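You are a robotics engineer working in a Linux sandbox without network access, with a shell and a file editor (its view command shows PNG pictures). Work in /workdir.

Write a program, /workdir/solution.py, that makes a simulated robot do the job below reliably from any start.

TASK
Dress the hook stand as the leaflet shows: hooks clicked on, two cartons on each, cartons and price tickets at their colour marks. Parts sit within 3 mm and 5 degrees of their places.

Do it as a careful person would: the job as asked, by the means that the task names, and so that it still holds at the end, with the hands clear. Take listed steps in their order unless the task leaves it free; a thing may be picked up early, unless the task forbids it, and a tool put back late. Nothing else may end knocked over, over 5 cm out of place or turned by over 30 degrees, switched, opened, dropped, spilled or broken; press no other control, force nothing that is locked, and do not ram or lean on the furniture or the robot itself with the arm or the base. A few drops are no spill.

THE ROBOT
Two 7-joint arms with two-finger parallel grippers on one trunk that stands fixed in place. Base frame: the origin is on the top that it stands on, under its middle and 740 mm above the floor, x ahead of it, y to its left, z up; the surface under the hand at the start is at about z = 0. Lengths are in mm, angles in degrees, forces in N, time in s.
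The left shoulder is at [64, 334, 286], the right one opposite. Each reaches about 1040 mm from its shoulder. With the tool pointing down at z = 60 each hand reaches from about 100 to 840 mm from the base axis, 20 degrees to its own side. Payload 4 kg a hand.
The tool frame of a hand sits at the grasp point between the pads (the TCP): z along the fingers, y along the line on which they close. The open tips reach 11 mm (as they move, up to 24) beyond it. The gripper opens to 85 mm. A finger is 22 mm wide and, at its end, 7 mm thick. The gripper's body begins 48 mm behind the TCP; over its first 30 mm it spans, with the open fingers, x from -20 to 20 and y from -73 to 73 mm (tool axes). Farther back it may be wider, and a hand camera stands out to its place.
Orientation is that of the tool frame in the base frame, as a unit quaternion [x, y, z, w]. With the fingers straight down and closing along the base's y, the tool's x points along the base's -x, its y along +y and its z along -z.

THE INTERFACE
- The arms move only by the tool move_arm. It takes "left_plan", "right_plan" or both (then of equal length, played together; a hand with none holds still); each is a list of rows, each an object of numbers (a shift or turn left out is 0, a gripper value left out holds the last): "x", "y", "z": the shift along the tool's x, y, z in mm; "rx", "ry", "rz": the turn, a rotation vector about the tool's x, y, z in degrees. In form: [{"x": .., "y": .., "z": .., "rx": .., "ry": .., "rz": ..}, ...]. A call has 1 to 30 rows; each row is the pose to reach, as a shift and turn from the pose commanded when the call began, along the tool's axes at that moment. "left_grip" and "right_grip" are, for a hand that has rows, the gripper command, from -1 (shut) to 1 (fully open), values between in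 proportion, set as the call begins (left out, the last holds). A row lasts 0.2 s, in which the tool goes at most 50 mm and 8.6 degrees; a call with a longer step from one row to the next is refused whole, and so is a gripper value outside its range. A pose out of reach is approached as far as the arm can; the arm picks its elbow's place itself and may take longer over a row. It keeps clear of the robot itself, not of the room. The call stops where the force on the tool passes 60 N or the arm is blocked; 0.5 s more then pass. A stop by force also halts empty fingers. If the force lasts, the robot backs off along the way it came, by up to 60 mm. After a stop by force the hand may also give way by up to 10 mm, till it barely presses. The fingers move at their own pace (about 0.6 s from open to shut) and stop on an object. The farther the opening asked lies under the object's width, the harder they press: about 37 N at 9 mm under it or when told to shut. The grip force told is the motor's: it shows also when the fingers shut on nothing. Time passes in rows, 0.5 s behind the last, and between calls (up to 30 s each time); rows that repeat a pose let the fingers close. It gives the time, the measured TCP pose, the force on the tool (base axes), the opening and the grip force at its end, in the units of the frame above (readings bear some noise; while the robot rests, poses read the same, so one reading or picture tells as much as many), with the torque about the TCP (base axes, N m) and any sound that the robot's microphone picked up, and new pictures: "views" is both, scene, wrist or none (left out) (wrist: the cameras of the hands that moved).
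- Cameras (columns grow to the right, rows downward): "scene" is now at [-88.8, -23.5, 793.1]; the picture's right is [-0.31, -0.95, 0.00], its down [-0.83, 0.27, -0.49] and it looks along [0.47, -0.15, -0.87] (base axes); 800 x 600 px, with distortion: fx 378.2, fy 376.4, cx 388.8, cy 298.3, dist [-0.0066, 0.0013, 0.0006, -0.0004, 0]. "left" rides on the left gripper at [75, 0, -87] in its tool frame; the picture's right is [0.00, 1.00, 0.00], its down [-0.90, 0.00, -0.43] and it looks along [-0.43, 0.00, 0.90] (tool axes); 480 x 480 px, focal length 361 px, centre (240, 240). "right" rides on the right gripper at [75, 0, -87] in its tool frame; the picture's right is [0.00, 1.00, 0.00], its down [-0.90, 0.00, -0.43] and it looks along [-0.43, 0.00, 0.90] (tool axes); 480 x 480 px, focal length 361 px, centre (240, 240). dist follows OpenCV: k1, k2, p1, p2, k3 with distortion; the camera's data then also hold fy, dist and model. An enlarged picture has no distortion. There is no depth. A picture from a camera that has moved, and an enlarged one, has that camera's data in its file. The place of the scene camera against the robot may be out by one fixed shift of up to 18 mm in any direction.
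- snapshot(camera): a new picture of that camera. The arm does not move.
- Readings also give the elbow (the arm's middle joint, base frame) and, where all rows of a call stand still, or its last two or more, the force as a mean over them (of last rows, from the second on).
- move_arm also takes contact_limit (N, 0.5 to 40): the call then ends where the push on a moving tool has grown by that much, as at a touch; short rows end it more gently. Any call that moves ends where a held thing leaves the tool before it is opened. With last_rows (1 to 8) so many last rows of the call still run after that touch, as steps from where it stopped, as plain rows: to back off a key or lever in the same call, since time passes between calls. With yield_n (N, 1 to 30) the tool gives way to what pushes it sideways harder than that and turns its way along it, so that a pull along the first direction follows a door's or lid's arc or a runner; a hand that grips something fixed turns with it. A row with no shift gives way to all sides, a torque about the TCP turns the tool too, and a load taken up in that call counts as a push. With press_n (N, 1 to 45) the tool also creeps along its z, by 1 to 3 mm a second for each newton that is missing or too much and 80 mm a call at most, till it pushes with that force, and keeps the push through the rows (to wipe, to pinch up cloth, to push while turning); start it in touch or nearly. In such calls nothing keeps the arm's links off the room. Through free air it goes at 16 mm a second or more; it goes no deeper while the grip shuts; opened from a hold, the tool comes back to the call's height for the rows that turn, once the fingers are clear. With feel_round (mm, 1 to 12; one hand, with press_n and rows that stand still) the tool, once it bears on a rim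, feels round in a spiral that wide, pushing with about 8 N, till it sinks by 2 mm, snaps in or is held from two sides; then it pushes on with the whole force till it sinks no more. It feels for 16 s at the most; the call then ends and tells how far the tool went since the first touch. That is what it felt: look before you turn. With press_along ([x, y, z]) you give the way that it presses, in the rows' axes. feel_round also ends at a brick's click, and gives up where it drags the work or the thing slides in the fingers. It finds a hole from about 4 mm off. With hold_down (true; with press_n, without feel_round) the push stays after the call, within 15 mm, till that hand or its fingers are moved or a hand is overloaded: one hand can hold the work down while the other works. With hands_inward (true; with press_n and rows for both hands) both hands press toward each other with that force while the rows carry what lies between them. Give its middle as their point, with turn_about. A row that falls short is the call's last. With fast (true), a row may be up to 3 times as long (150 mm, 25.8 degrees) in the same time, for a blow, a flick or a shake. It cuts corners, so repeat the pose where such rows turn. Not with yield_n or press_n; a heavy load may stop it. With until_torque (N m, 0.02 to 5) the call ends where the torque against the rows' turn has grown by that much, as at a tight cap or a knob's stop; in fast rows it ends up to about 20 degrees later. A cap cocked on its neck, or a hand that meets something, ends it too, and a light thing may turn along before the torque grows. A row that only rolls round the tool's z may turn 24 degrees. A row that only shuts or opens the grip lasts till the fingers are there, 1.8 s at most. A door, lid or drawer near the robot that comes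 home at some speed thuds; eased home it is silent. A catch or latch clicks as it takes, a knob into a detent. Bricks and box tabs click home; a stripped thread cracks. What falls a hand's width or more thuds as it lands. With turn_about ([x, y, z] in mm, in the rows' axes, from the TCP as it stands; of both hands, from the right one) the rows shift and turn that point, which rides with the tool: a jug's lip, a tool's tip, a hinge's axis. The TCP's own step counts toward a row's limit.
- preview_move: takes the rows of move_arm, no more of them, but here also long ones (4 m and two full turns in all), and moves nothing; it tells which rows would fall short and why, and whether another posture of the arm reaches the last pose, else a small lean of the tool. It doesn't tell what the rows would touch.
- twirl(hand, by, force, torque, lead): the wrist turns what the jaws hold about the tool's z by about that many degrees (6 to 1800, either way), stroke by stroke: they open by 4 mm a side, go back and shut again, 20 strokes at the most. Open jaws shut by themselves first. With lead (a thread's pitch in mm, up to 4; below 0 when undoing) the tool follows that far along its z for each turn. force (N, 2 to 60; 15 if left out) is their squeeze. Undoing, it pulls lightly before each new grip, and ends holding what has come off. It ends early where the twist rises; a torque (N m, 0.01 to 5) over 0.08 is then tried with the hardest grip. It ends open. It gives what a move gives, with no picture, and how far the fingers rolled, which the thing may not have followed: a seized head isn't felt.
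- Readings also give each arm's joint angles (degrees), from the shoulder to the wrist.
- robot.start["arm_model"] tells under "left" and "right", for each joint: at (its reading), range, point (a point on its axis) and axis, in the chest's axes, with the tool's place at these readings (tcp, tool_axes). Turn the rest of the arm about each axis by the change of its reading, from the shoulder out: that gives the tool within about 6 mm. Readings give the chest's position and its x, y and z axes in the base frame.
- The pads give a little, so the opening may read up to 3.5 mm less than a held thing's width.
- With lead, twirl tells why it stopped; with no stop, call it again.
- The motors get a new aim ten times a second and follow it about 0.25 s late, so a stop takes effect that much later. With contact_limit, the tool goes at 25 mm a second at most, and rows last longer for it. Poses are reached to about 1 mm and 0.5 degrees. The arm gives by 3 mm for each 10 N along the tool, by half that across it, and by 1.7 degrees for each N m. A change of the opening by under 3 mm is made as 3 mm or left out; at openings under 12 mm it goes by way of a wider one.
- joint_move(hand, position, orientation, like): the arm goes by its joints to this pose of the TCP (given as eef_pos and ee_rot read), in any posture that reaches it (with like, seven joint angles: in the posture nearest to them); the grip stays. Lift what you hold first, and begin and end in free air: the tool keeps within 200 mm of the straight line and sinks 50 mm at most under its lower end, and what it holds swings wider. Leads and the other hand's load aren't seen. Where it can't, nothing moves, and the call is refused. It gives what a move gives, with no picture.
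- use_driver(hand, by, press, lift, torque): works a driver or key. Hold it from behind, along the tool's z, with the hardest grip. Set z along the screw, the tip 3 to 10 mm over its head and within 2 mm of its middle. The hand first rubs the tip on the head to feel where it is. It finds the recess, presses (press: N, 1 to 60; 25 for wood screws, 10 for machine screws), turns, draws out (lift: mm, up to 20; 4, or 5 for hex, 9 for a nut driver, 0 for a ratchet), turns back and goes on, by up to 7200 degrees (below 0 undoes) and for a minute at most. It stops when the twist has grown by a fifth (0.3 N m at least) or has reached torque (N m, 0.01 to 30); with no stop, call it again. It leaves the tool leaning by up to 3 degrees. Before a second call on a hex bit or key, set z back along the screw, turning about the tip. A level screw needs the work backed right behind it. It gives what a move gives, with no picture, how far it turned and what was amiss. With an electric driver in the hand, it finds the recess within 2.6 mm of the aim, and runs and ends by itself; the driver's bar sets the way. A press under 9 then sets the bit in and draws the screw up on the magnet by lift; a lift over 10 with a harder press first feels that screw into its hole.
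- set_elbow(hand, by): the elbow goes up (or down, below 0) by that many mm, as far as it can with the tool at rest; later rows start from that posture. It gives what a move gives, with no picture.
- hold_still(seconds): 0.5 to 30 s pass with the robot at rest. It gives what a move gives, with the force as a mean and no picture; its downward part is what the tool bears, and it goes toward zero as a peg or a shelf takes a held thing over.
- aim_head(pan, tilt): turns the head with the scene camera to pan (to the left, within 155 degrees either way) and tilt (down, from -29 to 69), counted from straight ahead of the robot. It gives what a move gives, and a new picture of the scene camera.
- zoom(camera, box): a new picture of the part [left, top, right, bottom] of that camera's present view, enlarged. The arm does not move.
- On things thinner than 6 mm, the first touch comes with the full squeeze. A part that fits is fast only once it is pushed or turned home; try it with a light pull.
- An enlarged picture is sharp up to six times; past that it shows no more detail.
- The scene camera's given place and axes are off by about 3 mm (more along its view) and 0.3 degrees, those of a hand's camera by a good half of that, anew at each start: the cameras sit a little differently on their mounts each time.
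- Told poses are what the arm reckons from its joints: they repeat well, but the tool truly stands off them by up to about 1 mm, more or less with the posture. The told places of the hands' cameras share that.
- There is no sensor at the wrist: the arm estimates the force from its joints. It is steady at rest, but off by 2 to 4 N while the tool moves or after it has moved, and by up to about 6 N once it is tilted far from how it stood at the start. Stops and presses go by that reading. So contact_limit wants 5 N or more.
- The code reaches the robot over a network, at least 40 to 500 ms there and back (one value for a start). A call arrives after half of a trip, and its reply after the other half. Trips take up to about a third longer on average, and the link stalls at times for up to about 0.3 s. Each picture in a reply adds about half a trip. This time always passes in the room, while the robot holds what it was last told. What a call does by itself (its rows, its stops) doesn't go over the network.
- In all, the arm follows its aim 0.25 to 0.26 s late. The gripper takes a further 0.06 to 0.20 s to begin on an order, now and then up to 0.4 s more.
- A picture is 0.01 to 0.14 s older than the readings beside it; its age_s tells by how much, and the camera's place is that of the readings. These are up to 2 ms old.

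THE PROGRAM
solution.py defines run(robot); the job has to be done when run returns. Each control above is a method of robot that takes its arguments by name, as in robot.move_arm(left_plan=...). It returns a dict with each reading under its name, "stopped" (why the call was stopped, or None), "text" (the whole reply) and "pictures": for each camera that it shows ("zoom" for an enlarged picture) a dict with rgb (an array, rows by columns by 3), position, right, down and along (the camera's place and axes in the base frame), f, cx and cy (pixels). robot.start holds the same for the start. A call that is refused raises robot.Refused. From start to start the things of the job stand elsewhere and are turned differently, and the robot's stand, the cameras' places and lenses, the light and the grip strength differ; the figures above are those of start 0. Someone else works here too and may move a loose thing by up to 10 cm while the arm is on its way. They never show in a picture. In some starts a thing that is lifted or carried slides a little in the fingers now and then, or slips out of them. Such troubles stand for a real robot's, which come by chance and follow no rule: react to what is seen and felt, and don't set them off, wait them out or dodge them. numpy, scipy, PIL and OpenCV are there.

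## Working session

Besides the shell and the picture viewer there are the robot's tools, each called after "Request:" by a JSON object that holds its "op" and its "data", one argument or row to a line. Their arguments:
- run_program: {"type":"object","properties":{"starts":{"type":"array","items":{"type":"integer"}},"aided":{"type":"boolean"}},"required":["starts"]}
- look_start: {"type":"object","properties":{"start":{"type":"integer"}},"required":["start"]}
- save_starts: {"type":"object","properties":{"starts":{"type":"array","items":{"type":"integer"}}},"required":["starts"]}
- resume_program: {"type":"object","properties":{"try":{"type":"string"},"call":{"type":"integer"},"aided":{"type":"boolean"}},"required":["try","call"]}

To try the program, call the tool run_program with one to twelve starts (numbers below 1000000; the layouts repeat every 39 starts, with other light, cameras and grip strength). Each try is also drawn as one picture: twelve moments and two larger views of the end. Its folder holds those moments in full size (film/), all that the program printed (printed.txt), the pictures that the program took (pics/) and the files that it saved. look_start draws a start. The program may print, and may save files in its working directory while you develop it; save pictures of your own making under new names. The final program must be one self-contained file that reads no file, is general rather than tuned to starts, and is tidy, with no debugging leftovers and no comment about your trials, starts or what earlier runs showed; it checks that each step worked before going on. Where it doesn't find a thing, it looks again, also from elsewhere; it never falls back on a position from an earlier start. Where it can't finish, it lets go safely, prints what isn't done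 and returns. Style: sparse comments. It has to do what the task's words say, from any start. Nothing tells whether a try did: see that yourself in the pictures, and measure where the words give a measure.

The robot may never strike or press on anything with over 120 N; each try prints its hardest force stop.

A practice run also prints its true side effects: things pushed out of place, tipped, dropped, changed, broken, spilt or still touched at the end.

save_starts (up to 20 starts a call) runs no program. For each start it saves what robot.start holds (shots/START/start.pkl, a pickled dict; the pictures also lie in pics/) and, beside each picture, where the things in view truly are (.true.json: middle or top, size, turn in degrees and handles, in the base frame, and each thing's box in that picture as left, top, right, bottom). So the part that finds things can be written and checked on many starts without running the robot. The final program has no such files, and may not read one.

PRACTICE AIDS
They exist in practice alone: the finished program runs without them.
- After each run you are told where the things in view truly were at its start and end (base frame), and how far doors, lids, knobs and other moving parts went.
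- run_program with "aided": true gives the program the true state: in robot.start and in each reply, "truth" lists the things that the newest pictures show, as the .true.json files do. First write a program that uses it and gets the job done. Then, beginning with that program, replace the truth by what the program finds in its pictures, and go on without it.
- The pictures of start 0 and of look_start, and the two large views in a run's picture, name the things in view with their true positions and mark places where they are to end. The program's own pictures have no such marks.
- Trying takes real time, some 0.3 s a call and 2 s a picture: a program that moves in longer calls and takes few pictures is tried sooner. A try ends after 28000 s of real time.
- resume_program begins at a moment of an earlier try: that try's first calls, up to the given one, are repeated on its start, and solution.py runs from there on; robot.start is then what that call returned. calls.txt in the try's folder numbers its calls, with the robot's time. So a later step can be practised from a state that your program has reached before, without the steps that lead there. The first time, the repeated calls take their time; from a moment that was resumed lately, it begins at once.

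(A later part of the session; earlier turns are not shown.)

```bash
cd /workdir; cat src/a_geom.py src/b_sight.py
```

```text
"""Dress the hook stand in the leaflet's order: hooks, back cartons, front cartons, tickets.

Lengths are in mm and angles in degrees; poses are 4 x 4 matrices in the base frame.
"""
import contextlib
import copy
import functools
import itertools
import math
import re
from collections import Counter, namedtuple

import cv2
import numpy as np
from scipy import ndimage
from scipy.spatial.transform import Rotation


class Trouble(Exception):
    """A step did not work out; the caller looks again and plans anew."""


class OutOfReach(Trouble):
    """The arm would not get along these rows, and hasn't begun them."""


# ---------------------------------------------------------------- geometry

def pose(x=0.0, y=0.0, z=0.0, yaw=0.0, pitch=0.0, roll=0.0):
    a, b, c = math.radians(yaw), math.radians(pitch), math.radians(roll)
    ca, sa, cb, sb, cc, sc = math.cos(a), math.sin(a), math.cos(b), math.sin(b), math.cos(c), math.sin(c)
    return np.array([[ca * cb, ca * sb * sc - sa * cc, ca * sb * cc + sa * sc, x],
                     [sa * cb, sa * sb * sc + ca * cc, sa * sb * cc - ca * sc, y],
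                     [-sb, cb * sc, cb * cc, z],
                     [0.0, 0.0, 0.0, 1.0]])


def frame(position, axes=np.eye(3)):
    M = np.eye(4)
    M[:3, :3], M[:3, 3] = axes, position
    return M


inv = np.linalg.inv


def carry(M, points):
    """Points taken through one pose or through a stack of poses."""
    points = np.asarray(points, float)
    shift = M[..., :3, 3] if points.ndim == 1 else M[..., None, :3, 3]
    return points @ np.swapaxes(M[..., :3, :3], -1, -2) + shift


def unit(v):
    return v / (np.linalg.norm(v, axis=-1, keepdims=True) + 1e-9)


def moved(M, shift):
    return frame(M[:3, 3] + shift, M[:3, :3])


def raised(M, dz):
    return moved(M, (0.0, 0.0, dz))


def heading(M):
    return math.degrees(math.atan2(M[1, 0], M[0, 0]))


def level(X, z):
    return pose(*X[:2, 3], z, heading(X))


def apart(A, B, at=(0.0, 0.0, 0.0)):
    """Distance (of the point `at`) and angle between two poses."""
    cosine = (np.trace(A[:3, :3].T @ B[:3, :3]) - 1) / 2
    return np.linalg.norm(carry(A, at) - carry(B, at)), math.degrees(math.acos(np.clip(cosine, -1, 1)))


def between(A, B, s):
    turn = Rotation.from_matrix(A[:3, :3].T @ B[:3, :3]).as_rotvec()
    return frame(A[:3, 3] + s * (B[:3, 3] - A[:3, 3]), A[:3, :3] @ Rotation.from_rotvec(s * turn).as_matrix())


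def line(A, B, step, turn=8.0):
    """Poses from A (left out) to B."""
    distance, angle = apart(A, B)
    n = max(1, math.ceil(distance / step), math.ceil(angle / turn))
    return [between(A, B, i / n) for i in range(1, n + 1)]


def box(xs, ys, zs, place=np.eye(4)):
    span = np.array([xs, ys, zs], float)
    return place @ frame(span.mean(1)), np.abs(span[:, 1] - span[:, 0]) / 2


ZENITH = np.array([0.0, 0.0, 1e7])


class Boxes:
    def __init__(self, boxes):
        boxes = list(boxes)
        self.frames = np.array([b[0] for b in boxes]).reshape(-1, 4, 4)
        self.halves = np.array([b[1] for b in boxes]).reshape(-1, 3)

    def __iter__(self):
        return zip(self.frames, self.halves)

    def at(self, X):
        return list(zip(X @ self.frames, self.halves))

    def local(self, points, pick=slice(None)):
        F = self.frames[pick]
        return (points[None] - F[:, None, :3, 3]) @ F[:, :3, :3]

    def clearance(self, centres, radii):
        """Smallest gap between any of these balls and any box."""
        radii = np.broadcast_to(radii, centres.shape[:-1]).ravel()
        centres = centres.reshape(-1, 3)
        extent = (np.abs(self.frames[:, :3, :3]) @ self.halves[..., None])[..., 0]
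        middle, gap = self.frames[:, :3, 3], 60.0
        low, high = (centres - radii[:, None]).min(0) - gap, (centres + radii[:, None]).max(0) + gap
        near = np.all((middle + extent > low) & (middle - extent < high), axis=1)
        if not near.any():
            return gap
        out = np.abs(self.local(centres, near)) - self.halves[near, None]
        distance = np.linalg.norm(np.maximum(out, 0), axis=2) + np.minimum(out.max(2), 0)
        return min(gap, float((distance - radii).min()))

    def entry(self, eye, points, grow=0.0):
        """Where each sight line, counted from 0 at the eye to 1 at its point, first meets a box."""
        if not len(self.frames) or not len(points):
            return np.full(len(points), np.inf)
        start = self.local(eye[None])
        way = self.local(points) - start
        way[np.abs(way) < 1e-9] = 1e-9
        half = self.halves[:, None] + grow
        a, b = (-half - start) / way, (half - start) / way
        enter, leave = np.minimum(a, b).max(2), np.maximum(a, b).min(2)
        return np.where((enter < leave) & (leave > 0), enter, np.inf).min(0)

    def crossed(self, eye, points, until=1.0, grow=0.0):
        return self.entry(eye, points, grow) < until

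    def heights(self, points):
        """How high the boxes stand over these spots."""
        return ZENITH[2] * (1 - self.entry(ZENITH, points * (1, 1, 0)))


# ---------------------------------------------------------------- the things

class Shape:
    """Boxes that bound a thing, and points along the edges by which a camera knows it."""

    def __init__(self, solid, drawn, middle, bevels=(), wire=None, step=3.0, rests=(), two_faced=False):
        self.solid, self.drawn = Boxes(solid), Boxes(drawn)
        self.middle = np.array(middle, float)
        self.twins = [pose(), pose(yaw=180)] if two_faced else [pose()]
        rows, inner = [], []
        for (F, half), bevel in itertools.zip_longest(self.drawn, bevels, fillvalue=0.0):
            ticks = [np.linspace(-0.75, 0.75, 2 + int(h / step / 2)) * h if h > 4 else [0] for h in half]
            inner += list(carry(F, list(itertools.product(*ticks))))
            for a in np.flatnonzero(half > 0.7 * step):
                b, c = (a + 1) % 3, (a + 2) % 3
                n = max(2, round(2 * (half[a] - 1) / step))
                for sb, sc, t in itertools.product((-1, 1), (-1, 1), (np.arange(n) + 0.5) / n * 2 - 1):
                    p = np.zeros(3)
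                    p[[a, b, c]] = t * (half[a] - 1), sb * half[b], sc * half[c]
                    rows.append([*carry(F, p), *F[:3, a], *(sb * F[:3, b]), *(sc * F[:3, c]), bevel, 0])
        if wire is not None:
            for (p, q), side in itertools.product(zip(wire, wire[1:]), (-1, 1)):
                rows.append([*((p + q) / 2), *unit(q - p), *np.zeros(6), WIRE, side])
        rows = np.array(rows)
        self.points, self.along, self.face_a, self.face_b = np.split(rows[:, :12], 4, axis=1)
        self.radius, self.side = rows[:, 12], rows[:, 13]
        self.hull, self.inner = self.points[::max(1, len(rows) // 70)], np.array(inner)
        self.rests = [self.laid(turn) for turn in rests]

    def laid(self, turn):
        """The thing so turned and lying on z = 0, its middle over the origin."""
        lowest = (carry(turn, self.points)[:, 2] - WIRE * np.abs(self.side)).min()
        x, y, _ = carry(turn, self.middle)
        return moved(turn, (-x, -y, -lowest))

    def is_level(self, X):
        return any(rest[2, :3] @ X[2, :3] > 0.998 for rest in self.rests)

    def differs(self, A, B):
        """How far the thing's edges move from one pose to the other."""
        return min(np.linalg.norm(carry(A @ twin, self.hull) - carry(B, self.hull), axis=1).max() for twin in self.twins)


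# Stand: origin on the table under the middle of the rail, x to its front.
STATIONS = (-129.0, -43.0, 43.0, 129.0)
PLATE, RAIL_TOP, HOOK_SEAT = 12.0, 175.0, 151.0
SLOT_X, SLOT_TOP = 118.0, 21.7
MARKS = [box((84, 100), (y - 27, y + 27), (PLATE - 1, PLATE + 0.05)) for y in STATIONS]
CARTON_X = (27.3, 55.3)
# Hook: origin under the middle of the clip, x along the loop.
WIRE, WIRE_SLOPE, HOOK_TIP = 2.0, 5.0, 85.0
LOOP = pose(7.15, 0, 2.0, pitch=-WIRE_SLOPE)
# Carton and ticket: origin under their middle, x through their faces.
EYE_LOW, EYE_TOP = 78.0, 89.0
COLOURS = ("red", "green", "blue", "yellow")


def make_stand():
    body = [box((-35, 135), (-190, 190), (1.2, PLATE)), box((-4, 4), (-172, 172), (HOOK_SEAT - 0.3, RAIL_TOP - 1.7))]
    body += [box((-8, 8), (172 * s, 188 * s), (PLATE, 178)) for s in (-1, 1)]
    body += [box((SLOT_X - 6, SLOT_X + 6), (y - 30.2, y + 30.2), (PLATE, SLOT_TOP)) for y in STATIONS]
    body += [box((-2.5, 2.5), (-172, 172), (RAIL_TOP - 3, RAIL_TOP - 0.3))]
    ribs = [box((-4, 4), (y + 15.8 * s, y + 21.8 * s), (RAIL_TOP - 2, RAIL_TOP + 5)) for y in STATIONS for s in (-1, 1)]
    return Shape(body + ribs, body + MARKS, (60, 0, 60), bevels=(3, 0, 2, 2), step=5.0)


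def make_hook():
    clip = [box((4.15 * s, 7.15 * s), (-15, 15), (0, 24)) for s in (-1, 1)] + [box((-7.15, 7.15), (-15, 15), (24, 28))]
    side = np.linspace(1, 68, 23)
    bend = np.radians(np.linspace(-90, 90, 9)[1:-1])
    wire = [(s, -8, 0) for s in side] + [(68 + 8 * math.cos(a), 8 * math.sin(a), 0) for a in bend]
    wire += [(s, 8, 0) for s in side[::-1]]
    loop = [box((0, 74), (6 * s, 10 * s), (-2, 2), LOOP) for s in (-1, 1)] + [box((73, 78), (-8, 8), (-2, 2), LOOP)]
    rests = [pose(pitch=WIRE_SLOPE), pose(pitch=-90), pose(pitch=4, roll=90), pose(pitch=4, roll=-90),
             pose(pitch=13, roll=180), pose(roll=180)]
    return Shape([box((-7.15, 7.15), (-15, 15), (0, 28))] + loop, clip, (30, 0, 10), bevels=(0, 0, 1), wire=carry(LOOP, wire), rests=rests)


def make_carton():
    body, tab = box((-11, 11), (-27, 27), (0, 68)), (-0.7, 0.7)
    rim = [box(tab, (-23, 23), (68, EYE_LOW)), box(tab, (-23, 23), (EYE_TOP, 97))]
    rim += [box(tab, (14 * s, 23 * s), (EYE_LOW - 1, EYE_TOP + 1)) for s in (-1, 1)]
    return Shape([body, box(tab, (-23, 23), (68, 97))], [body] + rim, (0, 0, 45),
                 rests=[pose(), pose(pitch=-90), pose(roll=90)], two_faced=True)


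def make_ticket():
    card = [box((-1.5, 1.5), (-25, 25), (0, 38))]
    return Shape(card, card, (0, 0, 19), step=2.0, rests=[pose(), pose(pitch=-90)], two_faced=True)


STAND, HOOK, CARTON, TICKET = make_stand(), make_hook(), make_carton(), make_ticket()
RACK_FLOOR, RACK_TOP = 8.0, 17.0
TABLE = box((-3000, 3000), (-3000, 3000), (-100, 0))
POCKET = Boxes([box((-6, 6), (-30, 30), (0, RACK_TOP)), box((-20, 20), (-33, 33), (0, RACK_FLOOR - 1))])


# ---------------------------------------------------------------- the hand

FULL_GAP = 85.0
CAMERA = frame((75, 0, -87), np.array([[0, 1, 0], [-0.9023, 0, -0.4311], [-0.4311, 0, 0.9023]]).T)
CAMERA_SQUINT = 25.54
HIGH = 420.0


def tip_reach(gap):
    """How far the finger tips stand beyond the TCP at this opening."""
    return math.sqrt(57.5 ** 2 - (gap / 2 - 5.7) ** 2) - 33.0


@functools.lru_cache(maxsize=64)
def hand_balls(gap):
    """Balls (x, y, z, radius in the tool frame) that fill the gripper, its camera and the wrist."""
    g, t = gap / 2, tip_reach(gap)
    knuckle = np.array([np.interp(gap, (0, 34, 58, 85), (56, 61, 62.5, 62)),
                        np.interp(gap, (0, 34, 58, 85), (-61, -70, -77, -87))])
    heel, outer, root = np.array([g + 7.5, t - 43]), np.array([g + 25.5, t - 50]), np.array([13.0, -78.0])
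    finger = [(x, g + 3.6, t - 3.5 - z, 3.6) for x in (-7.5, -2.5, 2.5, 7.5) for z in range(0, 31, 6)]
    finger += [(x, g + 8, t - z, 5.5) for x in (-3, 3) for z in (10, 18, 26, 34)]
    for a, b, n, xs in ((heel, outer, 2, (-7, 7)), (outer, knuckle, 6, (-7, 7)), (heel, root, 5, (-13, 0, 13))):
        finger += [(x, *(a + (b - a) * s), 7.0) for x in xs for s in np.linspace(0, 1, n + 1)[:n + (b is knuckle)]]
    finger += [(0, 10, -63, 15), (0, 23, -80, 20), (0, 48, -80, 9), (56, 11, -149, 17), (56, 33, -149, 17)]
    body = [(0, 0, -z, 40) for z in (120, 150, 185, 220)] + [(0, 0, -z, 48) for z in (265, 309)]
    body += [(-42, 0, -92, 19), (-42, 0, -112, 19), (81, 0, -100, 21), (48, 0, -118, 9), (62, 0, -112, 9)]
    finger = np.array(finger)
    return np.vstack([finger, finger * (1, -1, 1, 1), body])


def looking(target, distance, side, slant):
    """Tool pose whose camera sees the target from the heading `side`, `slant` away from straight above."""
    R = pose(yaw=side, pitch=slant - CAMERA_SQUINT, roll=180)
    return moved(R, np.array(target, float) - carry(R @ CAMERA, (0, 0, distance)))


class Reach:
    """The arm with its elbow up: joint angles, room to the joint limits and where the links lie."""

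    def __init__(self, model, chest):
        points = np.array(model["point"]) + chest
        self.shoulder = np.array([points[0, 0], points[0, 1], points[1, 2]])
        self.upper = np.linalg.norm(points[3] - points[1])
        self.fore = np.linalg.norm(points[5] - points[3])
        self.hand = np.linalg.norm(np.array(model["tcp"]) + chest - points[5])
        self.sense = np.sign(model["axis"][0][2])
        self.home = pose(self.shoulder[0] + 360, self.shoulder[1], HIGH, roll=180)
        self.folded = pose(self.shoulder[0] + 400, self.shoulder[1], 1020, pitch=-110, roll=180)

    def wrist(self, tools):
        return tools[..., :3, 3] - self.hand * tools[..., :3, 2]

    def solve(self, tools):
        tools = np.reshape(tools, (-1, 4, 4))
        w = self.wrist(tools) - self.shoulder
        out, d = np.hypot(w[:, 0], w[:, 1]), np.linalg.norm(w, axis=1)
        swing = np.arctan2(w[:, 1], w[:, 0])
        bend = np.arccos(np.clip((d ** 2 - self.upper ** 2 - self.fore ** 2) / (2 * self.upper * self.fore), -1, 1))
        lift = np.arctan2(out, w[:, 2]) - np.arctan2(self.fore * np.sin(bend), self.upper + self.fore * np.cos(bend))
        forearm = Rotation.from_euler("ZY", np.stack([swing, lift + bend], 1)).as_matrix()
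        Q = np.swapaxes(forearm, 1, 2) @ tools[:, :3, :3]
        twist, nod = np.arctan2(Q[:, 1, 2], Q[:, 0, 2]), np.arccos(np.clip(Q[:, 2, 2], -1, 1))
        spin = np.arctan2(-Q[:, 2, 1], Q[:, 2, 0])
        s = self.sense
        q = np.degrees(np.stack([s * swing, lift, 0 * lift, bend, -s * twist, nod, -s * spin], 1))
        room = np.min([150 - np.abs(q[:, 0]), q[:, 1] + 30, (q[:, 3] - 18) / 2, (143 - q[:, 3]) * 2.5,
                       110 - np.abs(q[:, 4]), q[:, 5] - 14, (112 - q[:, 5]) * 1.5, (166 - np.abs(q[:, 6])) / 2,
                       (out - 120) / 4], axis=0)
        elbow = self.shoulder + self.upper * np.stack(
            [np.sin(lift) * np.cos(swing), np.sin(lift) * np.sin(swing), np.cos(lift)], 1)
        return q, room, elbow

    def room(self, tools):
        return float(self.solve(tools)[1].min())

    def lean(self, tools):
        """The upper arm's least angle from upright. Far below zero, the arm tends to wind up as it swings."""
        return float(self.solve(tools)[0][:, 1].min())

    def links(self, tools):
        elbow = self.solve(tools)[2][:, None]
        wrist = self.wrist(np.reshape(tools, (-1, 4, 4)))[:, None]
        s = np.linspace(0, 1, 5)[None, :, None]
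        return np.concatenate([wrist + (elbow - wrist) * s, elbow + (self.shoulder - elbow) * s[:, 1:3]], axis=1)

    def split(self, tool):
        """The tool's turn as tilt and spin against the direction in which the arm points."""
< truncated lines 335-471 >
...*self.project(self.hand[:, :3]), self.hand[:, 3]):
            if depth > 20:
                cv2.circle(image, (round(u), round(v)), round(self.focal[0] * (radius + 2.5) / depth), 1, -1)
        return image

    @property
    def eye(self):
        return self.camera[:3, 3]

    def project(self, points):
        local = (points - self.eye) @ self.camera[:3, :3]
        depth = np.maximum(local[..., 2], 1.0)
        return self.centre + self.focal * local[..., :2] / depth[..., None], depth

    def ground(self, uv, z=0.0):
        flat = (uv - self.centre) / self.focal
        ray = flat @ self.camera[:3, :2].T + self.camera[:3, 2]
        return self.eye + ray * ((z - self.eye[2]) / np.minimum(ray[..., 2:], -1e-3))

    def shows(self, points, blocks=NOTHING, border=6):
        """Which points lie in the picture with neither the hand nor a block before them."""
        uv, depth = self.project(points)
        ok = np.all((uv > border) & (uv < self.size - border), axis=1) & (depth > 20)
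        ok[ok] = ~blocks.crossed(self.eye, points[ok], 0.995, -0.4)
        way, balls = points[ok] - self.eye, self.hand[:, :3] - self.eye
        nearest = np.clip(balls @ unit(way).T, 0, np.linalg.norm(way, axis=1))
        miss = (balls ** 2).sum(1)[:, None] - 2 * nearest * (balls @ unit(way).T) + nearest ** 2
        ok[ok] = ~(miss < (self.hand[:, 3:] + 0.6) ** 2).any(0)
        return ok

    def outline(self, boxes):
        """Polygons in the picture that together cover these boxes."""
        projected = (self.project(carry(F, FRAMEWORK * half)) for F, half in boxes)
        return [cv2.convexHull(np.float32(uv[depth > 20]))[:, 0] for uv, depth in projected if (depth > 20).sum() > 2]

    def depths(self, blocks):
        """For each pixel, the least depth at which a block stands in or next to it."""
        rows, columns = np.mgrid[2:self.size[1]:4, 2:self.size[0]:4]
        flat = (np.stack([columns.ravel(), rows.ravel()], 1) - self.centre) / self.focal
        depth = blocks.entry(self.eye, carry(self.camera, np.column_stack([flat, np.ones(len(flat))])), 1.0)
        depth = cv2.erode(np.float32(depth.clip(0, 5000)).reshape(rows.shape), disc(1))
        return cv2.resize(depth, tuple(self.size), interpolation=cv2.INTER_NEAREST)

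    def mask(self, polygons, corner=(0, 0), size=None, grow=0):
        image = np.zeros(tuple((self.size if size is None else size)[::-1]), np.uint8)
        for polygon in polygons:
            cv2.fillPoly(image, [np.int32(np.clip(polygon - corner - 0.5, -9000, 9000) * 16)], 1, shift=4)
        return cv2.dilate(image, np.ones((2 * grow + 1,) * 2))

    def contour(self, shape, X, blocks=None):
        """Points on the shape's edges that face the camera (with `blocks`: and aren't hidden), the way across
        each edge, and whether it is a crease."""
        eye = carry(inv(X), self.eye)
        sight = unit(shape.points - eye)
        facing = [(face * sight).sum(1) < -0.04 for face in (shape.face_a, shape.face_b)]
        aside = unit(np.cross(shape.along, sight))
        corner, crease = shape.face_a + shape.face_b, facing[0] & facing[1]
        aside *= np.sign(shape.side + (corner * aside).sum(1))[:, None]
        keep = (facing[0] | facing[1] | (shape.side != 0)) & (np.abs((shape.along * sight).sum(1)) < 0.95)
        keep[keep] = ~shape.drawn.crossed(eye, shape.points[keep], 0.997, -0.3)
        if blocks is not None:
            keep[keep] = self.shows(carry(X, shape.points[keep]), blocks)
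        points = shape.points + shape.radius[:, None] * (np.where(crease[:, None], unit(corner), aside) - corner)
        P, along = carry(X, points[keep]), shape.along[keep] @ X[:3, :3].T
        uv = self.project(P)[0]
        return P, aside[keep] @ X[:3, :3].T, crease[keep], uv, unit(self.project(P + along)[0] - uv)

    def edges(self, shape, X, paint, reach, blocks, alike=NOTHING):
        """For each visible point on the shape's edges, the picture's edges within `reach` mm across it.
        Outer edges are those with neither the shape itself nor a thing of like paint behind them."""
        P, aside, crease, uv, tangent = self.contour(shape, X, blocks)
        if len(P) < 4:
            return None
        outer = ~crease & ~Boxes(shape.drawn.at(X)).crossed(self.eye, P + 1.2 * aside, 9.0)
        backed = alike.crossed(self.eye, P + 2 * aside, 9.0)
        normal = tangent[:, ::-1] * (-1, 1)
        scale = ((self.project(P + aside)[0] - uv) * normal).sum(1)
        normal, scale = normal * np.sign(scale)[:, None], np.abs(scale)
        n = math.ceil(2 * (reach * np.median(scale) + 1)) + 5
        steps = np.arange(-n, n + 1) / 2
        taps = uv[:, None] + steps[:, None] * normal[:, None]
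        colour = sum(sample(self.rgb, taps + t * tangent[:, None]) for t in (-1.3, 0, 1.3)) / 3
        colour = colour.mean((1, 2), keepdims=True).clip(20) ** (1 - GAMMA) * colour ** GAMMA / GAMMA
        slope = np.sqrt(((colour[:, 6:-2] - colour[:, 2:-6]) ** 2).mean(2))
        table = sample(self.paint("table"), taps)
        onto_table = table[:, 8:] * (1 - table[:, :-8])
        if paint in HUES:
            own, body = sample(self.paint(paint), taps), sample(self.body(paint), taps)
            tint = sample(self.toward(HUES[paint][0])[0], taps).clip(0.01)
            fades = np.maximum(1 - own[:, 8:], ramp(tint[:, 8:] / tint[:, :-8], 0.75, 0.45))
            leaves = np.max([own[:, :-8] * fades, body[:, :-8] - body[:, 8:], 0.7 * onto_table], axis=0)
            lettering = sample(self.paint(paint), taps + (PRINT_STROKE * scale[:, None] * normal)[:, None])[:, 4:-4]
            leaves *= 1 - 0.8 * lettering * ~backed[:, None]
            within = 0.5 * body[:, :-8] * body[:, 8:]
            gate = np.maximum(leaves * outer[:, None], within * (backed | ~outer)[:, None])
        else:
            gate = np.where(outer[:, None], 0.5 * (1 - table[:, :-8] * table[:, 8:] * 0.6 + onto_table), 0.5)
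            outer |= paint == "stand"
        left, middle, right = slope[:, :-2], slope[:, 1:-1], slope[:, 2:]
        strength = ((middle > left) & (middle >= right)) * ramp(middle, 3, 7) * middle / (middle + 10) * gate[:, 1:-1]
        offset = steps[5:-5] + 0.25 * np.clip((right - left) / np.maximum(2 * middle - left - right, 1e-3), -1, 1)
        best = np.argsort(-strength, axis=1)[:, :5]
        offset, strength = (np.take_along_axis(a, best, 1) for a in (offset, strength))
        return P, aside, offset / scale[:, None], strength, np.hypot(0.35 / scale, 0.25 + 0.5 * crease), outer & ~backed

    def fill(self, shape, X, paint, blocks):
        """Own paint less bare table over the shape's visible faces; for metal, how well the edges run along its own."""
        if paint == "metal":
            *_, uv, tangent = self.contour(shape, X, blocks)
            return (sample(self.grain, uv) * doubled(tangent)).sum(1) if len(uv) else np.zeros(0)
        points = carry(X, shape.inner)
        points = points[self.shows(points, blocks)]
        if not len(points):
            return np.zeros(0)
        uv = self.project(points)[0]
        return sample(self.body(paint), uv) - sample(self.paint("table"), uv)


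def levers(F, points, ways):
    """How far the points go along their ways for each mm and degree of a twist in the frame F."""
    return np.hstack([ways @ F[:3, :3], np.radians(np.cross(points - F[:3, 3], ways) @ F[:3, :3])])


def fit(shape, paint, X, views, spread, reach=5.0, about=None, blocks=NOTHING, alike=NOTHING, mount=None):
    """The pose near X (within `spread`, as a twist in the frame `about`) that lays the shape's edges on
    those in the views. With `mount`, the spread of the camera's seat, the views' cameras are set right too."""
    F = pose(*carry(X, shape.middle), heading(X)) if about is None else about
    prior = 1 / np.array([*spread, *(mount or ())], float) ** 2
    total, start, cameras = np.zeros(len(prior)), X, [view.camera for view in views]
    while True:
        found = [(view, view.edges(shape, X, paint, max(reach, 2.0), blocks, alike)) for view in views]
        found = [(view, e) for view, e in found if e is not None]
        if not found:
            return Fit(X, 0.0, 0, 0.0)
        offset, strength, noise, outer = (np.concatenate([e[i] for _, e in found]) for i in range(2, 6))
        if reach < 0.6:
            break
        J = np.vstack([np.hstack([levers(F, *e[:2])] + [-levers(view.camera, *e[:2])] * bool(mount))
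                       for view, e in found])
        share = min(1.0, 40 * len(found) / len(J))
        step = np.zeros(len(prior))
        for width in (0.8, 0.7, 0.6, 0.5, 0.45):
            sigma = np.hypot(width * reach, noise)
            pull = strength * np.exp(-0.5 * ((offset - (J @ step)[:, None]) / sigma[:, None]) ** 2)
            mass = pull.sum(1)
            weight = share * mass / (mass + 0.25) / np.hypot(0.25 * reach, noise) ** 2
            target = (pull * offset).sum(1) / (mass + 1e-9)
            step = np.linalg.solve(J.T @ (J * weight[:, None]) + np.diag(prior), J.T @ (weight * target) - prior * total)
        total += step
        X = F @ twist(total) @ inv(F) @ start
        if mount:
            for view, camera in zip(views, cameras):
                view.camera = camera @ twist(total[6:])
        reach *= 0.55
    met = ((strength > 0.2) & (np.abs(offset) < 0.4 + 2 * noise[:, None])).any(1)
    fill = np.concatenate([view.fill(shape, X, paint, blocks) for view, _ in found])
    return Fit(X, met[outer].sum() / max(outer.sum(), 8), int(outer.sum()), fill.mean() if len(fill) else 0.0)


def paint_stencil(shape, X, view, slack):
    """The silhouette and, counting against, a ring round it; with the place of its corner in the picture."""
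    polygons = view.outline(shape.drawn.at(X))
    corners = np.vstack(polygons)
    low = np.floor(corners.min(0)).astype(int) - 3 * slack - 1
    inside = view.mask(polygons, low, np.ceil(corners.max(0)).astype(int) + 3 * slack + 2 - low)
    ring = cv2.dilate(inside, disc(3 * slack)) - cv2.dilate(inside, disc(slack))
    return np.dstack([inside / max(inside.sum(), 1), ring / -max(float(ring.sum()), 1)]), low


def grain_stencil(shape, X, view, _):
    *_, uv, tangent = view.contour(shape, X)
    low, pixels = uv.min(0).astype(int), uv.astype(int)
    stencil = np.zeros((*(pixels.max(0) - low + 1)[::-1], 2))
    np.add.at(stencil, tuple((pixels - low).T[::-1]), doubled(tangent) / len(uv))
    return stencil, low


def disc(radius):
    return cv2.getStructuringElement(cv2.MORPH_ELLIPSE, (2 * radius + 1,) * 2)


def match(shape, paint, view, poses, radius, hidden=0.0, count=3):
    """Slide each pose's stencil over the picture, up to `radius` mm each way; the best poses first."""
    scale = view.focal[0] / view.project(carry(poses[0], shape.middle))[1]
    slack, span = max(1, round(2.2 * scale)), int(radius * scale) + 1
    if paint == "metal":
        make, evidence = grain_stencil, cv2.GaussianBlur(view.grain * np.atleast_3d(np.float32(1 - hidden)), (0, 0), 0.8 * scale)
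    else:
        body = (view.body(paint) - view.paint("table")) * (1 - hidden)
        make = paint_stencil
        evidence = np.dstack([0.3 * body + 0.7 * cv2.dilate(body, disc(slack)), view.paint(paint) * (1 - hidden)])
    results = []
    for X in poses:
        if view.project(carry(X, shape.hull))[1].min() < 80:
            continue
        stencil, low = make(shape, X, view, slack)
        window = cv2.warpAffine(evidence, np.float32([[1, 0, span - low[0]], [0, 1, span - low[1]]]),
                                tuple(n + 2 * span for n in stencil.shape[1::-1]), flags=cv2.INTER_NEAREST)
        _, score, _, at = cv2.minMaxLoc(cv2.matchTemplate(window, stencil.astype(np.float32), cv2.TM_CCORR))
        middle = carry(X, shape.middle)
        results.append((score, moved(X, view.ground(view.project(middle)[0] + at - span, middle[2]) - middle)))
    best = []
    for score, X in sorted(results, key=lambda r: -r[0]):
        if len(best) < count and all(shape.differs(X, other) > 14 for _, other in best):
            best.append((score, X))
    return best


def merit(result):
    return result.support + 0.5 * min(result.fill, 0.7)


def same_print(old, new, face):
    """Whether the print on this box lies on the same pixels in both views."""
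    inside = cv2.erode(old.mask(old.outline([face])), np.ones((13, 13))) > 0
    if inside.sum() < 300:
        return False
    a, b = (np.log(view.rgb.mean(2) + 10) for view in (old, new))
    a, b = (cv2.GaussianBlur(image, (0, 0), 1) - cv2.GaussianBlur(image, (0, 0), 4) for image in (a, b))
    likeness = {shift: np.corrcoef(a[inside], np.roll(b, shift, (0, 1))[inside])[0, 1]
                for shift in itertools.product((0, -1, 1, -3, 3), repeat=2)}
    return max(likeness, key=likeness.get) == (0, 0) and likeness[0, 0] > 0.4


def right_way_up(view, X, blocks):
    """A ticket's pose, turned so that the blank strip, or else the hidden one, is at its foot."""
    face = math.copysign(1.5, carry(inv(X), view.eye)[0])
    strips = (carry(X, list(itertools.product([face], range(-20, 21), range(z, z + 8)))) for z in (4, 27))
    foot, head = (sample(view.rgb, view.project(strip)[0]).mean(1).std() * (view.shows(strip, blocks).mean() > 0.4)
                  for strip in strips)
    return X @ pose(z=38, roll=180) if foot > head else X


CUBE = 3.0
CUBES = np.stack(np.mgrid[-40:41, -40:41, 0:75], -1) * CUBE


def nestle(shape, cloud, corner, centre, count=5):
    """The poses, in any turn, in which the shape takes up most of a cloud of cubes round its centre."""
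    chance, middle = np.random.default_rng(0), shape.hull.mean(0)

    def scores(turns, places, field):
        points = (shape.hull - middle) @ np.swapaxes(turns.as_matrix(), 1, 2) + places[:, None]
        return ndimage.map_coordinates(field, ((points - corner) / CUBE).T, order=1, cval=-1.0).mean(0)

    turns = Rotation.from_quat(chance.normal(size=(6000, 4)))
    places = centre + chance.normal(0, 8, (6000, 3))
    fields = {size: ndimage.gaussian_filter(ndimage.maximum_filter(cloud, size), size / 3) for size in (1, 3, 5)}
    kept = np.argsort(-scores(turns, places, fields[5]))[:50]
    for size, step in [(5, 10), (5, 7), (3, 7), (3, 5), (3, 4), (3, 3), (1, 3), (1, 2), (1, 2), (1, 1.5), (1, 1)]:
        kept = np.repeat(kept, 40)
        change = chance.normal(0, step, (len(kept), 6)) * (np.arange(len(kept)) % 40 > 0)[:, None]
        turns, places = Rotation.from_rotvec(1.5 * change[:, 3:], degrees=True) * turns[kept], places[kept] + change[:, :3] / 2
        score = scores(turns, places, fields[size])
        kept = score.reshape(-1, 40).argmax(1) + np.arange(0, len(kept), 40)
    best = []
    for i in sorted(kept, key=lambda i: -score[i]):
        X = frame(places[i], turns[i].as_matrix()) @ frame(-middle)
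        if len(best) < count and all(shape.differs(X, other) > 9 for _, other in best):
            best.append((score[i], X))
    return best
```

```bash
cd /workdir; sed -n 330,359p src/a_geom.py; sed -n 1,115p src/b_sight.py
```

```text
        s = np.linspace(0, 1, 5)[None, :, None]
        return np.concatenate([wrist + (elbow - wrist) * s, elbow + (self.shoulder - elbow) * s[:, 1:3]], axis=1)

    def split(self, tool):
        """The tool's turn as tilt and spin against the direction in which the arm points."""
        w = self.wrist(tool) - self.shoulder
        R = (pose(yaw=math.degrees(math.atan2(w[1], w[0])), roll=180)[:3, :3]).T @ tool[:3, :3]
        axis = np.cross((0, 0, 1), R[:, 2])
        tilt = unit(axis) * math.atan2(np.linalg.norm(axis), R[2, 2])
        rest = Rotation.from_rotvec(tilt).as_matrix().T @ R
        return np.append(tilt, math.atan2(rest[1, 0], rest[0, 0]))

    def arc(self, A, B, height, slope, bulge):
        """Poses from A to B: up to `height` at `slope`, the wrist bulging aside, the spin never wrapping."""
        a, b = self.wrist(A)[:2], self.wrist(B)[:2]
        from_turn, to_turn = self.split(A), self.split(B)
        length = np.linalg.norm(b - a)
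        run = max(length, np.linalg.norm((B - A)[:2, 3]), 30.0)
        n = math.ceil(max(run / 25, np.degrees(np.linalg.norm(to_turn - from_turn)) / 8, 3))
        s = np.linspace(0, 1, n + 1)
        aside = unit(np.array([a[1] - b[1], b[0] - a[0]]))
        xy = a + np.outer(s, b - a) + np.outer(bulge * np.sin(np.pi * s), aside)
        turn = from_turn + np.outer(s, to_turn - from_turn)
        out = xy - self.shoulder[:2]
        R = (Rotation.from_euler("ZX", np.stack([np.arctan2(out[:, 1], out[:, 0]), 0 * s + np.pi], 1))
             * Rotation.from_rotvec(turn[:, :3]) * Rotation.from_rotvec(np.outer(turn[:, 3], (0, 0, 1)))).as_matrix()
        z = np.minimum(height, np.minimum(A[2, 3] + slope * (run * s + 5), B[2, 3] + slope * (run * (1 - s) + 5)))
        z = np.maximum(z, A[2, 3] + s * (B[2, 3] - A[2, 3]))
        way = [frame((*(p + self.hand * r[:2, 2]), h), r) for p, r, h in zip(xy, R, z)]
        return np.array([M for P, Q in zip([A] + way, way + [B]) for M in line(P, Q, 30, 12)])
# ---------------------------------------------------------------- seeing

# Each paint's wedge in log-chroma, counted from the table's colour: direction, where it begins, narrowness.
HUES = {"red": (2, 0.18, 1.2), "green": (-150, 0.14, 0.75), "blue": (122, 0.36, 1.2), "yellow": (-80, 0.28, 1.2)}
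GAMMA = 2.2
PRINT_STROKE = 4.0
FAINT_EDGE = 0.02
NOTHING = Boxes([])
CORNERS = np.array(list(itertools.product((-1, 1), repeat=3)), float)
FRAMEWORK = np.array([p for p in itertools.product(np.linspace(-1, 1, 9), repeat=3) if np.sort(np.abs(p))[1] == 1])
Fit = namedtuple("Fit", "X support seen fill")


def ramp(value, low, high):
    return np.clip((value - low) / (high - low), 0, 1)


def camera_of(picture):
    axes = np.stack([picture["right"], picture["down"], picture["along"]], 1)
    return frame(picture["position"], Rotation.from_matrix(axes).as_matrix())


def twist(d):
    return frame(d[:3], Rotation.from_rotvec(d[3:6], degrees=True).as_matrix())


def doubled(v):
    """Directions with their angles doubled, so that their sense doesn't count."""
    return np.stack([v[..., 0] ** 2 - v[..., 1] ** 2, 2 * v[..., 0] * v[..., 1]], -1)


def sample(image, uv):
    flat = (uv.reshape(len(uv), -1, 2) - 0.5).astype(np.float32)
    return cv2.remap(image, flat, None, cv2.INTER_LINEAR).reshape(uv.shape[:-1] + image.shape[2:])


class View:
    """A picture with its camera's pose, the paints in it and the hand that hides part of it."""

    def __init__(self, picture, camera, balance=None, hand=np.zeros((0, 4))):
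        self.camera, self.hand = camera, hand
        self.focal = np.array([picture["f"], picture.get("fy", picture["f"])], float)
        self.centre = np.array([picture["cx"], picture["cy"]], float)
        self.rgb = picture["rgb"].astype(np.float32)
        if picture.get("dist") is not None:
            K = np.array([[self.focal[0], 0, self.centre[0]], [0, self.focal[1], self.centre[1]], [0, 0, 1]])
            self.rgb = cv2.undistort(self.rgb, K, np.array(picture["dist"], float))
        self.size = np.array(self.rgb.shape[1::-1])
        r, g, b = cv2.split(np.log(cv2.GaussianBlur(self.rgb, (0, 0), 0.8) + 4))
        tones = np.dstack([r - g, b - g, g])
        self.balance = self.table_tone(tones) if balance is None else balance
        self.u, self.v, self.light = cv2.split(tones - self.balance)
        self.paints = {}

    def table_tone(self, tones):
        """The commonest tone on the top round the robot."""
        rows, columns = np.mgrid[0:self.size[1]:4, 0:self.size[0]:4].reshape(2, -1)
        x, y, _ = self.ground(np.stack([columns, rows], 1)).T
        tones = tones[rows, columns]
        tones = tones[(np.abs(x - 150) < 300) & (np.abs(y) < 800) & (tones[:, 2] > math.log(60))]
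        counts, us, vs = np.histogram2d(tones[:, 0], tones[:, 1], bins=100, range=[[-1, 1], [-1, 1]])
        i, j = np.unravel_index(cv2.GaussianBlur(counts, (0, 0), 1).argmax(), counts.shape)
        near = np.hypot(tones[:, 0] - us[i] - 0.01, tones[:, 1] - vs[j] - 0.01) < 0.05
        return np.median(tones[near], axis=0)

    def toward(self, angle):
        c, s = math.cos(math.radians(angle)), math.sin(math.radians(angle))
        return self.u * c + self.v * s, np.abs(self.v * c - self.u * s)

    def paint(self, name):
        if name not in self.paints:
            if name in HUES:
                direction, start, narrowness = HUES[name]
                along, across = self.toward(direction)
                share = ramp(along - narrowness * across, start - 0.1, start + 0.06)
            elif name == "stand":
                share = 1 - self.paint("table")
            elif name == "wood":
                share = ramp(np.abs(self.u - 0.19), 0.14, 0.1) * ramp(np.abs(self.v + 0.17), 0.2, 0.15) * ramp(self.light, -0.1, -0.3)
            else:
                along, across = self.toward(112)
                if name == "table":
                    share = ramp(along, 0.08, 0.04) * ramp(along, -0.24, -0.16) * ramp(across, 0.09, 0.05)
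                else:
                    share = ramp(along, 0.04, 0.09) * ramp(along, 0.4, 0.3) * ramp(across, 0.13, 0.08)
                share = share * ramp(self.light, -1.5, -1.1)
            self.paints[name] = share.astype(np.float32)
        return self.paints[name]

    def body(self, paint):
        """What may be a thing of this paint; at a glancing angle blue looks grey."""
        return np.maximum(self.paint(paint), 0.7 * self.paint("metal")) if paint == "blue" else self.paint(paint)

    def grain(self):
        """Which way the picture's edges run. Bright metal takes on any colour, so it is known by this."""
        image = cv2.GaussianBlur(np.log(self.rgb + 25), (0, 0), 0.7)
        du, dv = (cv2.Sobel(image, cv2.CV_32F, *order, scale=1 / 8) for order in ((1, 0), (0, 1)))
        field = doubled(np.stack([dv, -du], -1)).mean(2)
        return field / (np.linalg.norm(field, axis=2, keepdims=True) + FAINT_EDGE ** 2)

    def fine(self):
        """Fine structure, such as wire; a plain edge between two faces doesn't count."""
        image = cv2.GaussianBlur(np.log(self.rgb + 25), (0, 0), 0.7)
        depth = (cv2.morphologyEx(image, cv2.MORPH_CLOSE, disc(3)) - cv2.morphologyEx(image, cv2.MORPH_OPEN, disc(3))).max(2)
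        return np.float32(ramp(depth - 2 * np.median(depth), 0.02, 0.09))

    def fingers(self):
        image = np.zeros(self.light.shape, np.uint8)
        for (u, v), depth, radius in zip(*self.project(self.hand[:, :3]), self.hand[:, 3]):
            if depth > 20:
                cv2.circle(image, (round(u), round(v)), round(self.focal[0] * (radius + 2.5) / depth), 1, -1)
        return image
```

```bash
cd /workdir; cat src/c_arm.py
```

```text
# ---------------------------------------------------------------- moving

STRIDE = 45.0


def paced(way, step, reach, turn=8.0):
    """The way cut into equal rows, its first pose left out."""
    swings = np.abs(np.diff(np.unwrap(reach.solve(np.array(way))[0][:, 0], period=360)))
    costs = [max(d / step, a / turn, s / turn, 1e-6) for (d, a), s in zip(map(apart, way, way[1:]), swings)]
    marks = np.concatenate([[0], np.cumsum(costs)])
    places = np.interp(np.linspace(0, marks[-1], math.ceil(marks[-1]) + 1)[1:], marks, range(len(way)))
    return [between(way[int(s)], way[min(int(s) + 1, len(way) - 1)], s % 1) for s in places]


class Arm:
    """Sends one arm its rows, keeps track of its tool and of where it was at each sound, and takes its pictures."""

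    def __init__(self, robot, side):
        self.robot, self.side = robot, side
        self.reach = Reach(robot.start["arm_model"][side], np.array(robot.start["chest position"]))
        self.seats, self.trim, self.mount, self.view = [], np.eye(4), CAMERA, None
        self.heard = {}
        self.take_in(robot.start)
        self.aim = self.tool

    def take_in(self, reply):
        self.reply = reply
        self.tool = frame(self.read("eef_pos"), Rotation.from_quat(self.read("ee_rot")).as_matrix())
        self.gap = float(self.read("finger_gap"))

    def read(self, name):
        return np.array(self.reply[f"{self.side}_{name}"], float)

    def call(self, control, **arguments):
        try:
            self.take_in(getattr(self.robot, control)(**arguments))
        except self.robot.Refused as refusal:
            raise Trouble(str(refusal)) from refusal
        for sounds in re.findall(r"^heard(.*)", self.reply["text"], re.MULTILINE):
            self.heard.update(dict.fromkeys(re.findall(r"\w+", sounds), self.tool[:3, 3]))
        self.aim = self.tool

    def holding(self):
        return self.read("finger_force") > 4 and self.gap > 1.2

    def develop(self):
        """The camera's place is told more finely than the tool's, so the tool is taken from it."""
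        picture = self.reply["pictures"][self.side]
        camera = camera_of(picture)
        seat = inv(CAMERA) @ inv(self.tool) @ camera
        self.seats.append([*seat[:3, 3], *Rotation.from_matrix(seat[:3, :3]).as_rotvec(degrees=True)])
        self.mount = CAMERA @ twist(np.mean(self.seats, axis=0)) @ self.trim
        camera = camera @ self.trim
        self.aim = self.tool = camera @ inv(self.mount)
        self.view = View(picture, camera, self.view and self.view.balance, self.fingers_at(self.tool, self.gap))
        return self.view

    @staticmethod
    def fingers_at(tool, gap):
        balls = hand_balls(round(gap, 1))
        balls = balls[balls[:, 2] > -90]
        return np.column_stack([carry(tool, balls[:, :3]), balls[:, 3]])

    def foresee(self, tool):
        """The geometry of the view that the camera would have there."""
        view = copy.copy(self.view)
        view.camera, view.hand = tool @ self.mount, self.fingers_at(tool, FULL_GAP)
        return view

    def rows(self, legs, step):
        rows = []
        for leg in legs:
            last = rows[-1] if rows else self.aim
            rows += rows[-1:] + paced([last, *np.reshape(leg, (-1, 4, 4))], step, self.reach)
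        return rows

    def send(self, rows, opening=None, look=False, touch=None, preview=False):
        order = {f"{self.side}_plan": [self.row(M) for M in rows]}
        if preview and "fall short" in (text := self.robot.preview_move(**order)["text"]):
            note("  preview", text)
            raise OutOfReach(text)
        if opening is not None:
            order[f"{self.side}_grip"] = float(np.clip(2 * opening / FULL_GAP - 1, -1, 1))
        if touch is not None:
            order["contact_limit"] = touch
        self.call("move_arm", views="wrist" if look else "none", **order)
        stopped = self.reply["stopped"]
        if stopped and touch is not None and "as was asked" in stopped:
            return True
        if stopped:
            raise Trouble(stopped)
        self.aim = rows[-1]
        if look:
            self.develop()
        return False

    def go(self, *legs, step=STRIDE, opening=None, look=False, touch=None):
        """Go along the legs, each a pose or a way. Tells whether a touch of `touch` N ended the move."""
        rows = self.rows(legs, step)
        rows += rows[-1:] * (look and touch is None)
        chunks = np.array_split(np.array(rows), math.ceil(len(rows) / 30))
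        return any(self.send(chunk, opening, look and chunk is chunks[-1], touch) for chunk in chunks)

    def fly(self, arcs, opening):
        """Go along arcs through free air and take a picture. A swing twists the upper arm, the more so the
        more upright it stands, so long ones are cut into stages."""
        rows = self.rows(arcs, STRIDE)
        q = self.reach.solve(np.array([self.aim, *rows]))[0]
        twist = np.abs(np.diff(np.unwrap(q[:, 0], period=360))) * np.interp(q[1:, 1], (0, 25), (1.2, 0.5))
        spent = np.cumsum(np.maximum(twist / 50, 1 / 27))
        ends = np.searchsorted(spent, np.linspace(0, spent[-1], math.ceil(spent[-1]) + 1)[1:-1])
        stages = np.split(np.array(rows + rows[-1:]), ends)
        for stage in stages:
            self.send(stage, opening, stage is stages[-1], preview=True)
            self.raise_elbow()

    def row(self, M):
        step = inv(self.aim) @ M
        values = [*step[:3, 3], *Rotation.from_matrix(step[:3, :3]).as_rotvec(degrees=True)]
        return dict(zip(("x", "y", "z", "rx", "ry", "rz"), map(float, values)))

    def fingers(self, opening):
        self.go(self.aim, opening=opening)

    def joint_move(self, M):
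        """Go by the joints to this pose, with the elbow up; false if that is refused."""
        with contextlib.suppress(Trouble):
            self.call("joint_move", hand=self.side, position=M[:3, 3].tolist(), like=self.reach.solve(M)[0][0].tolist(),
                      orientation=Rotation.from_matrix(M[:3, :3]).as_quat().tolist())
            return True
        return False

    def fold(self, M):
        """Go by the joints to this pose; where that is refused, set out from elsewhere."""
        for stop in (self.reach.home, between(self.tool, M, 0.5), raised(self.reach.home, 100), between(self.reach.home, M, 0.5)):
            if self.joint_move(M):
                return
            if not self.joint_move(stop):
                with contextlib.suppress(OutOfReach):
                    self.send(self.rows([moved(self.tool, (self.reach.home - self.tool)[:3, 3] / 3)], STRIDE), preview=True)
        if not self.joint_move(M):
            raise Trouble(f"the {self.side} arm can't change its posture")

    def raise_elbow(self):
        """Undo the upper arm's twist with the tool at rest. Near upright, the elbow's height doesn't tell it."""
        q, _, elbow = self.reach.solve(self.tool)
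        twist = abs(self.read("joint angles")[2])
        if q[0, 1] < 12 and 35 < twist < 100:
            self.joint_move(self.tool)
        elif twist > 35 or np.linalg.norm(elbow[0] - self.read("elbow")) > 70:
            self.call("set_elbow", hand=self.side, by=200)

    def straighten(self):
        """Back to the posture for which moves are planned."""
        if np.abs(self.read("joint angles") - self.reach.solve(self.tool)[0]).max() > 90:
            up = raised(self.tool, max(10.0, HIGH - self.tool[2, 3]))
            for share in (0.0, 0.1, 0.25):
                with contextlib.suppress(OutOfReach):
                    self.send(self.rows([moved(up, share * (self.reach.home - up)[:3, 3])], STRIDE), preview=True)
                    break
            self.fold(self.reach.home)

    def wait(self):
        self.call("hold_still", seconds=1.0)
```

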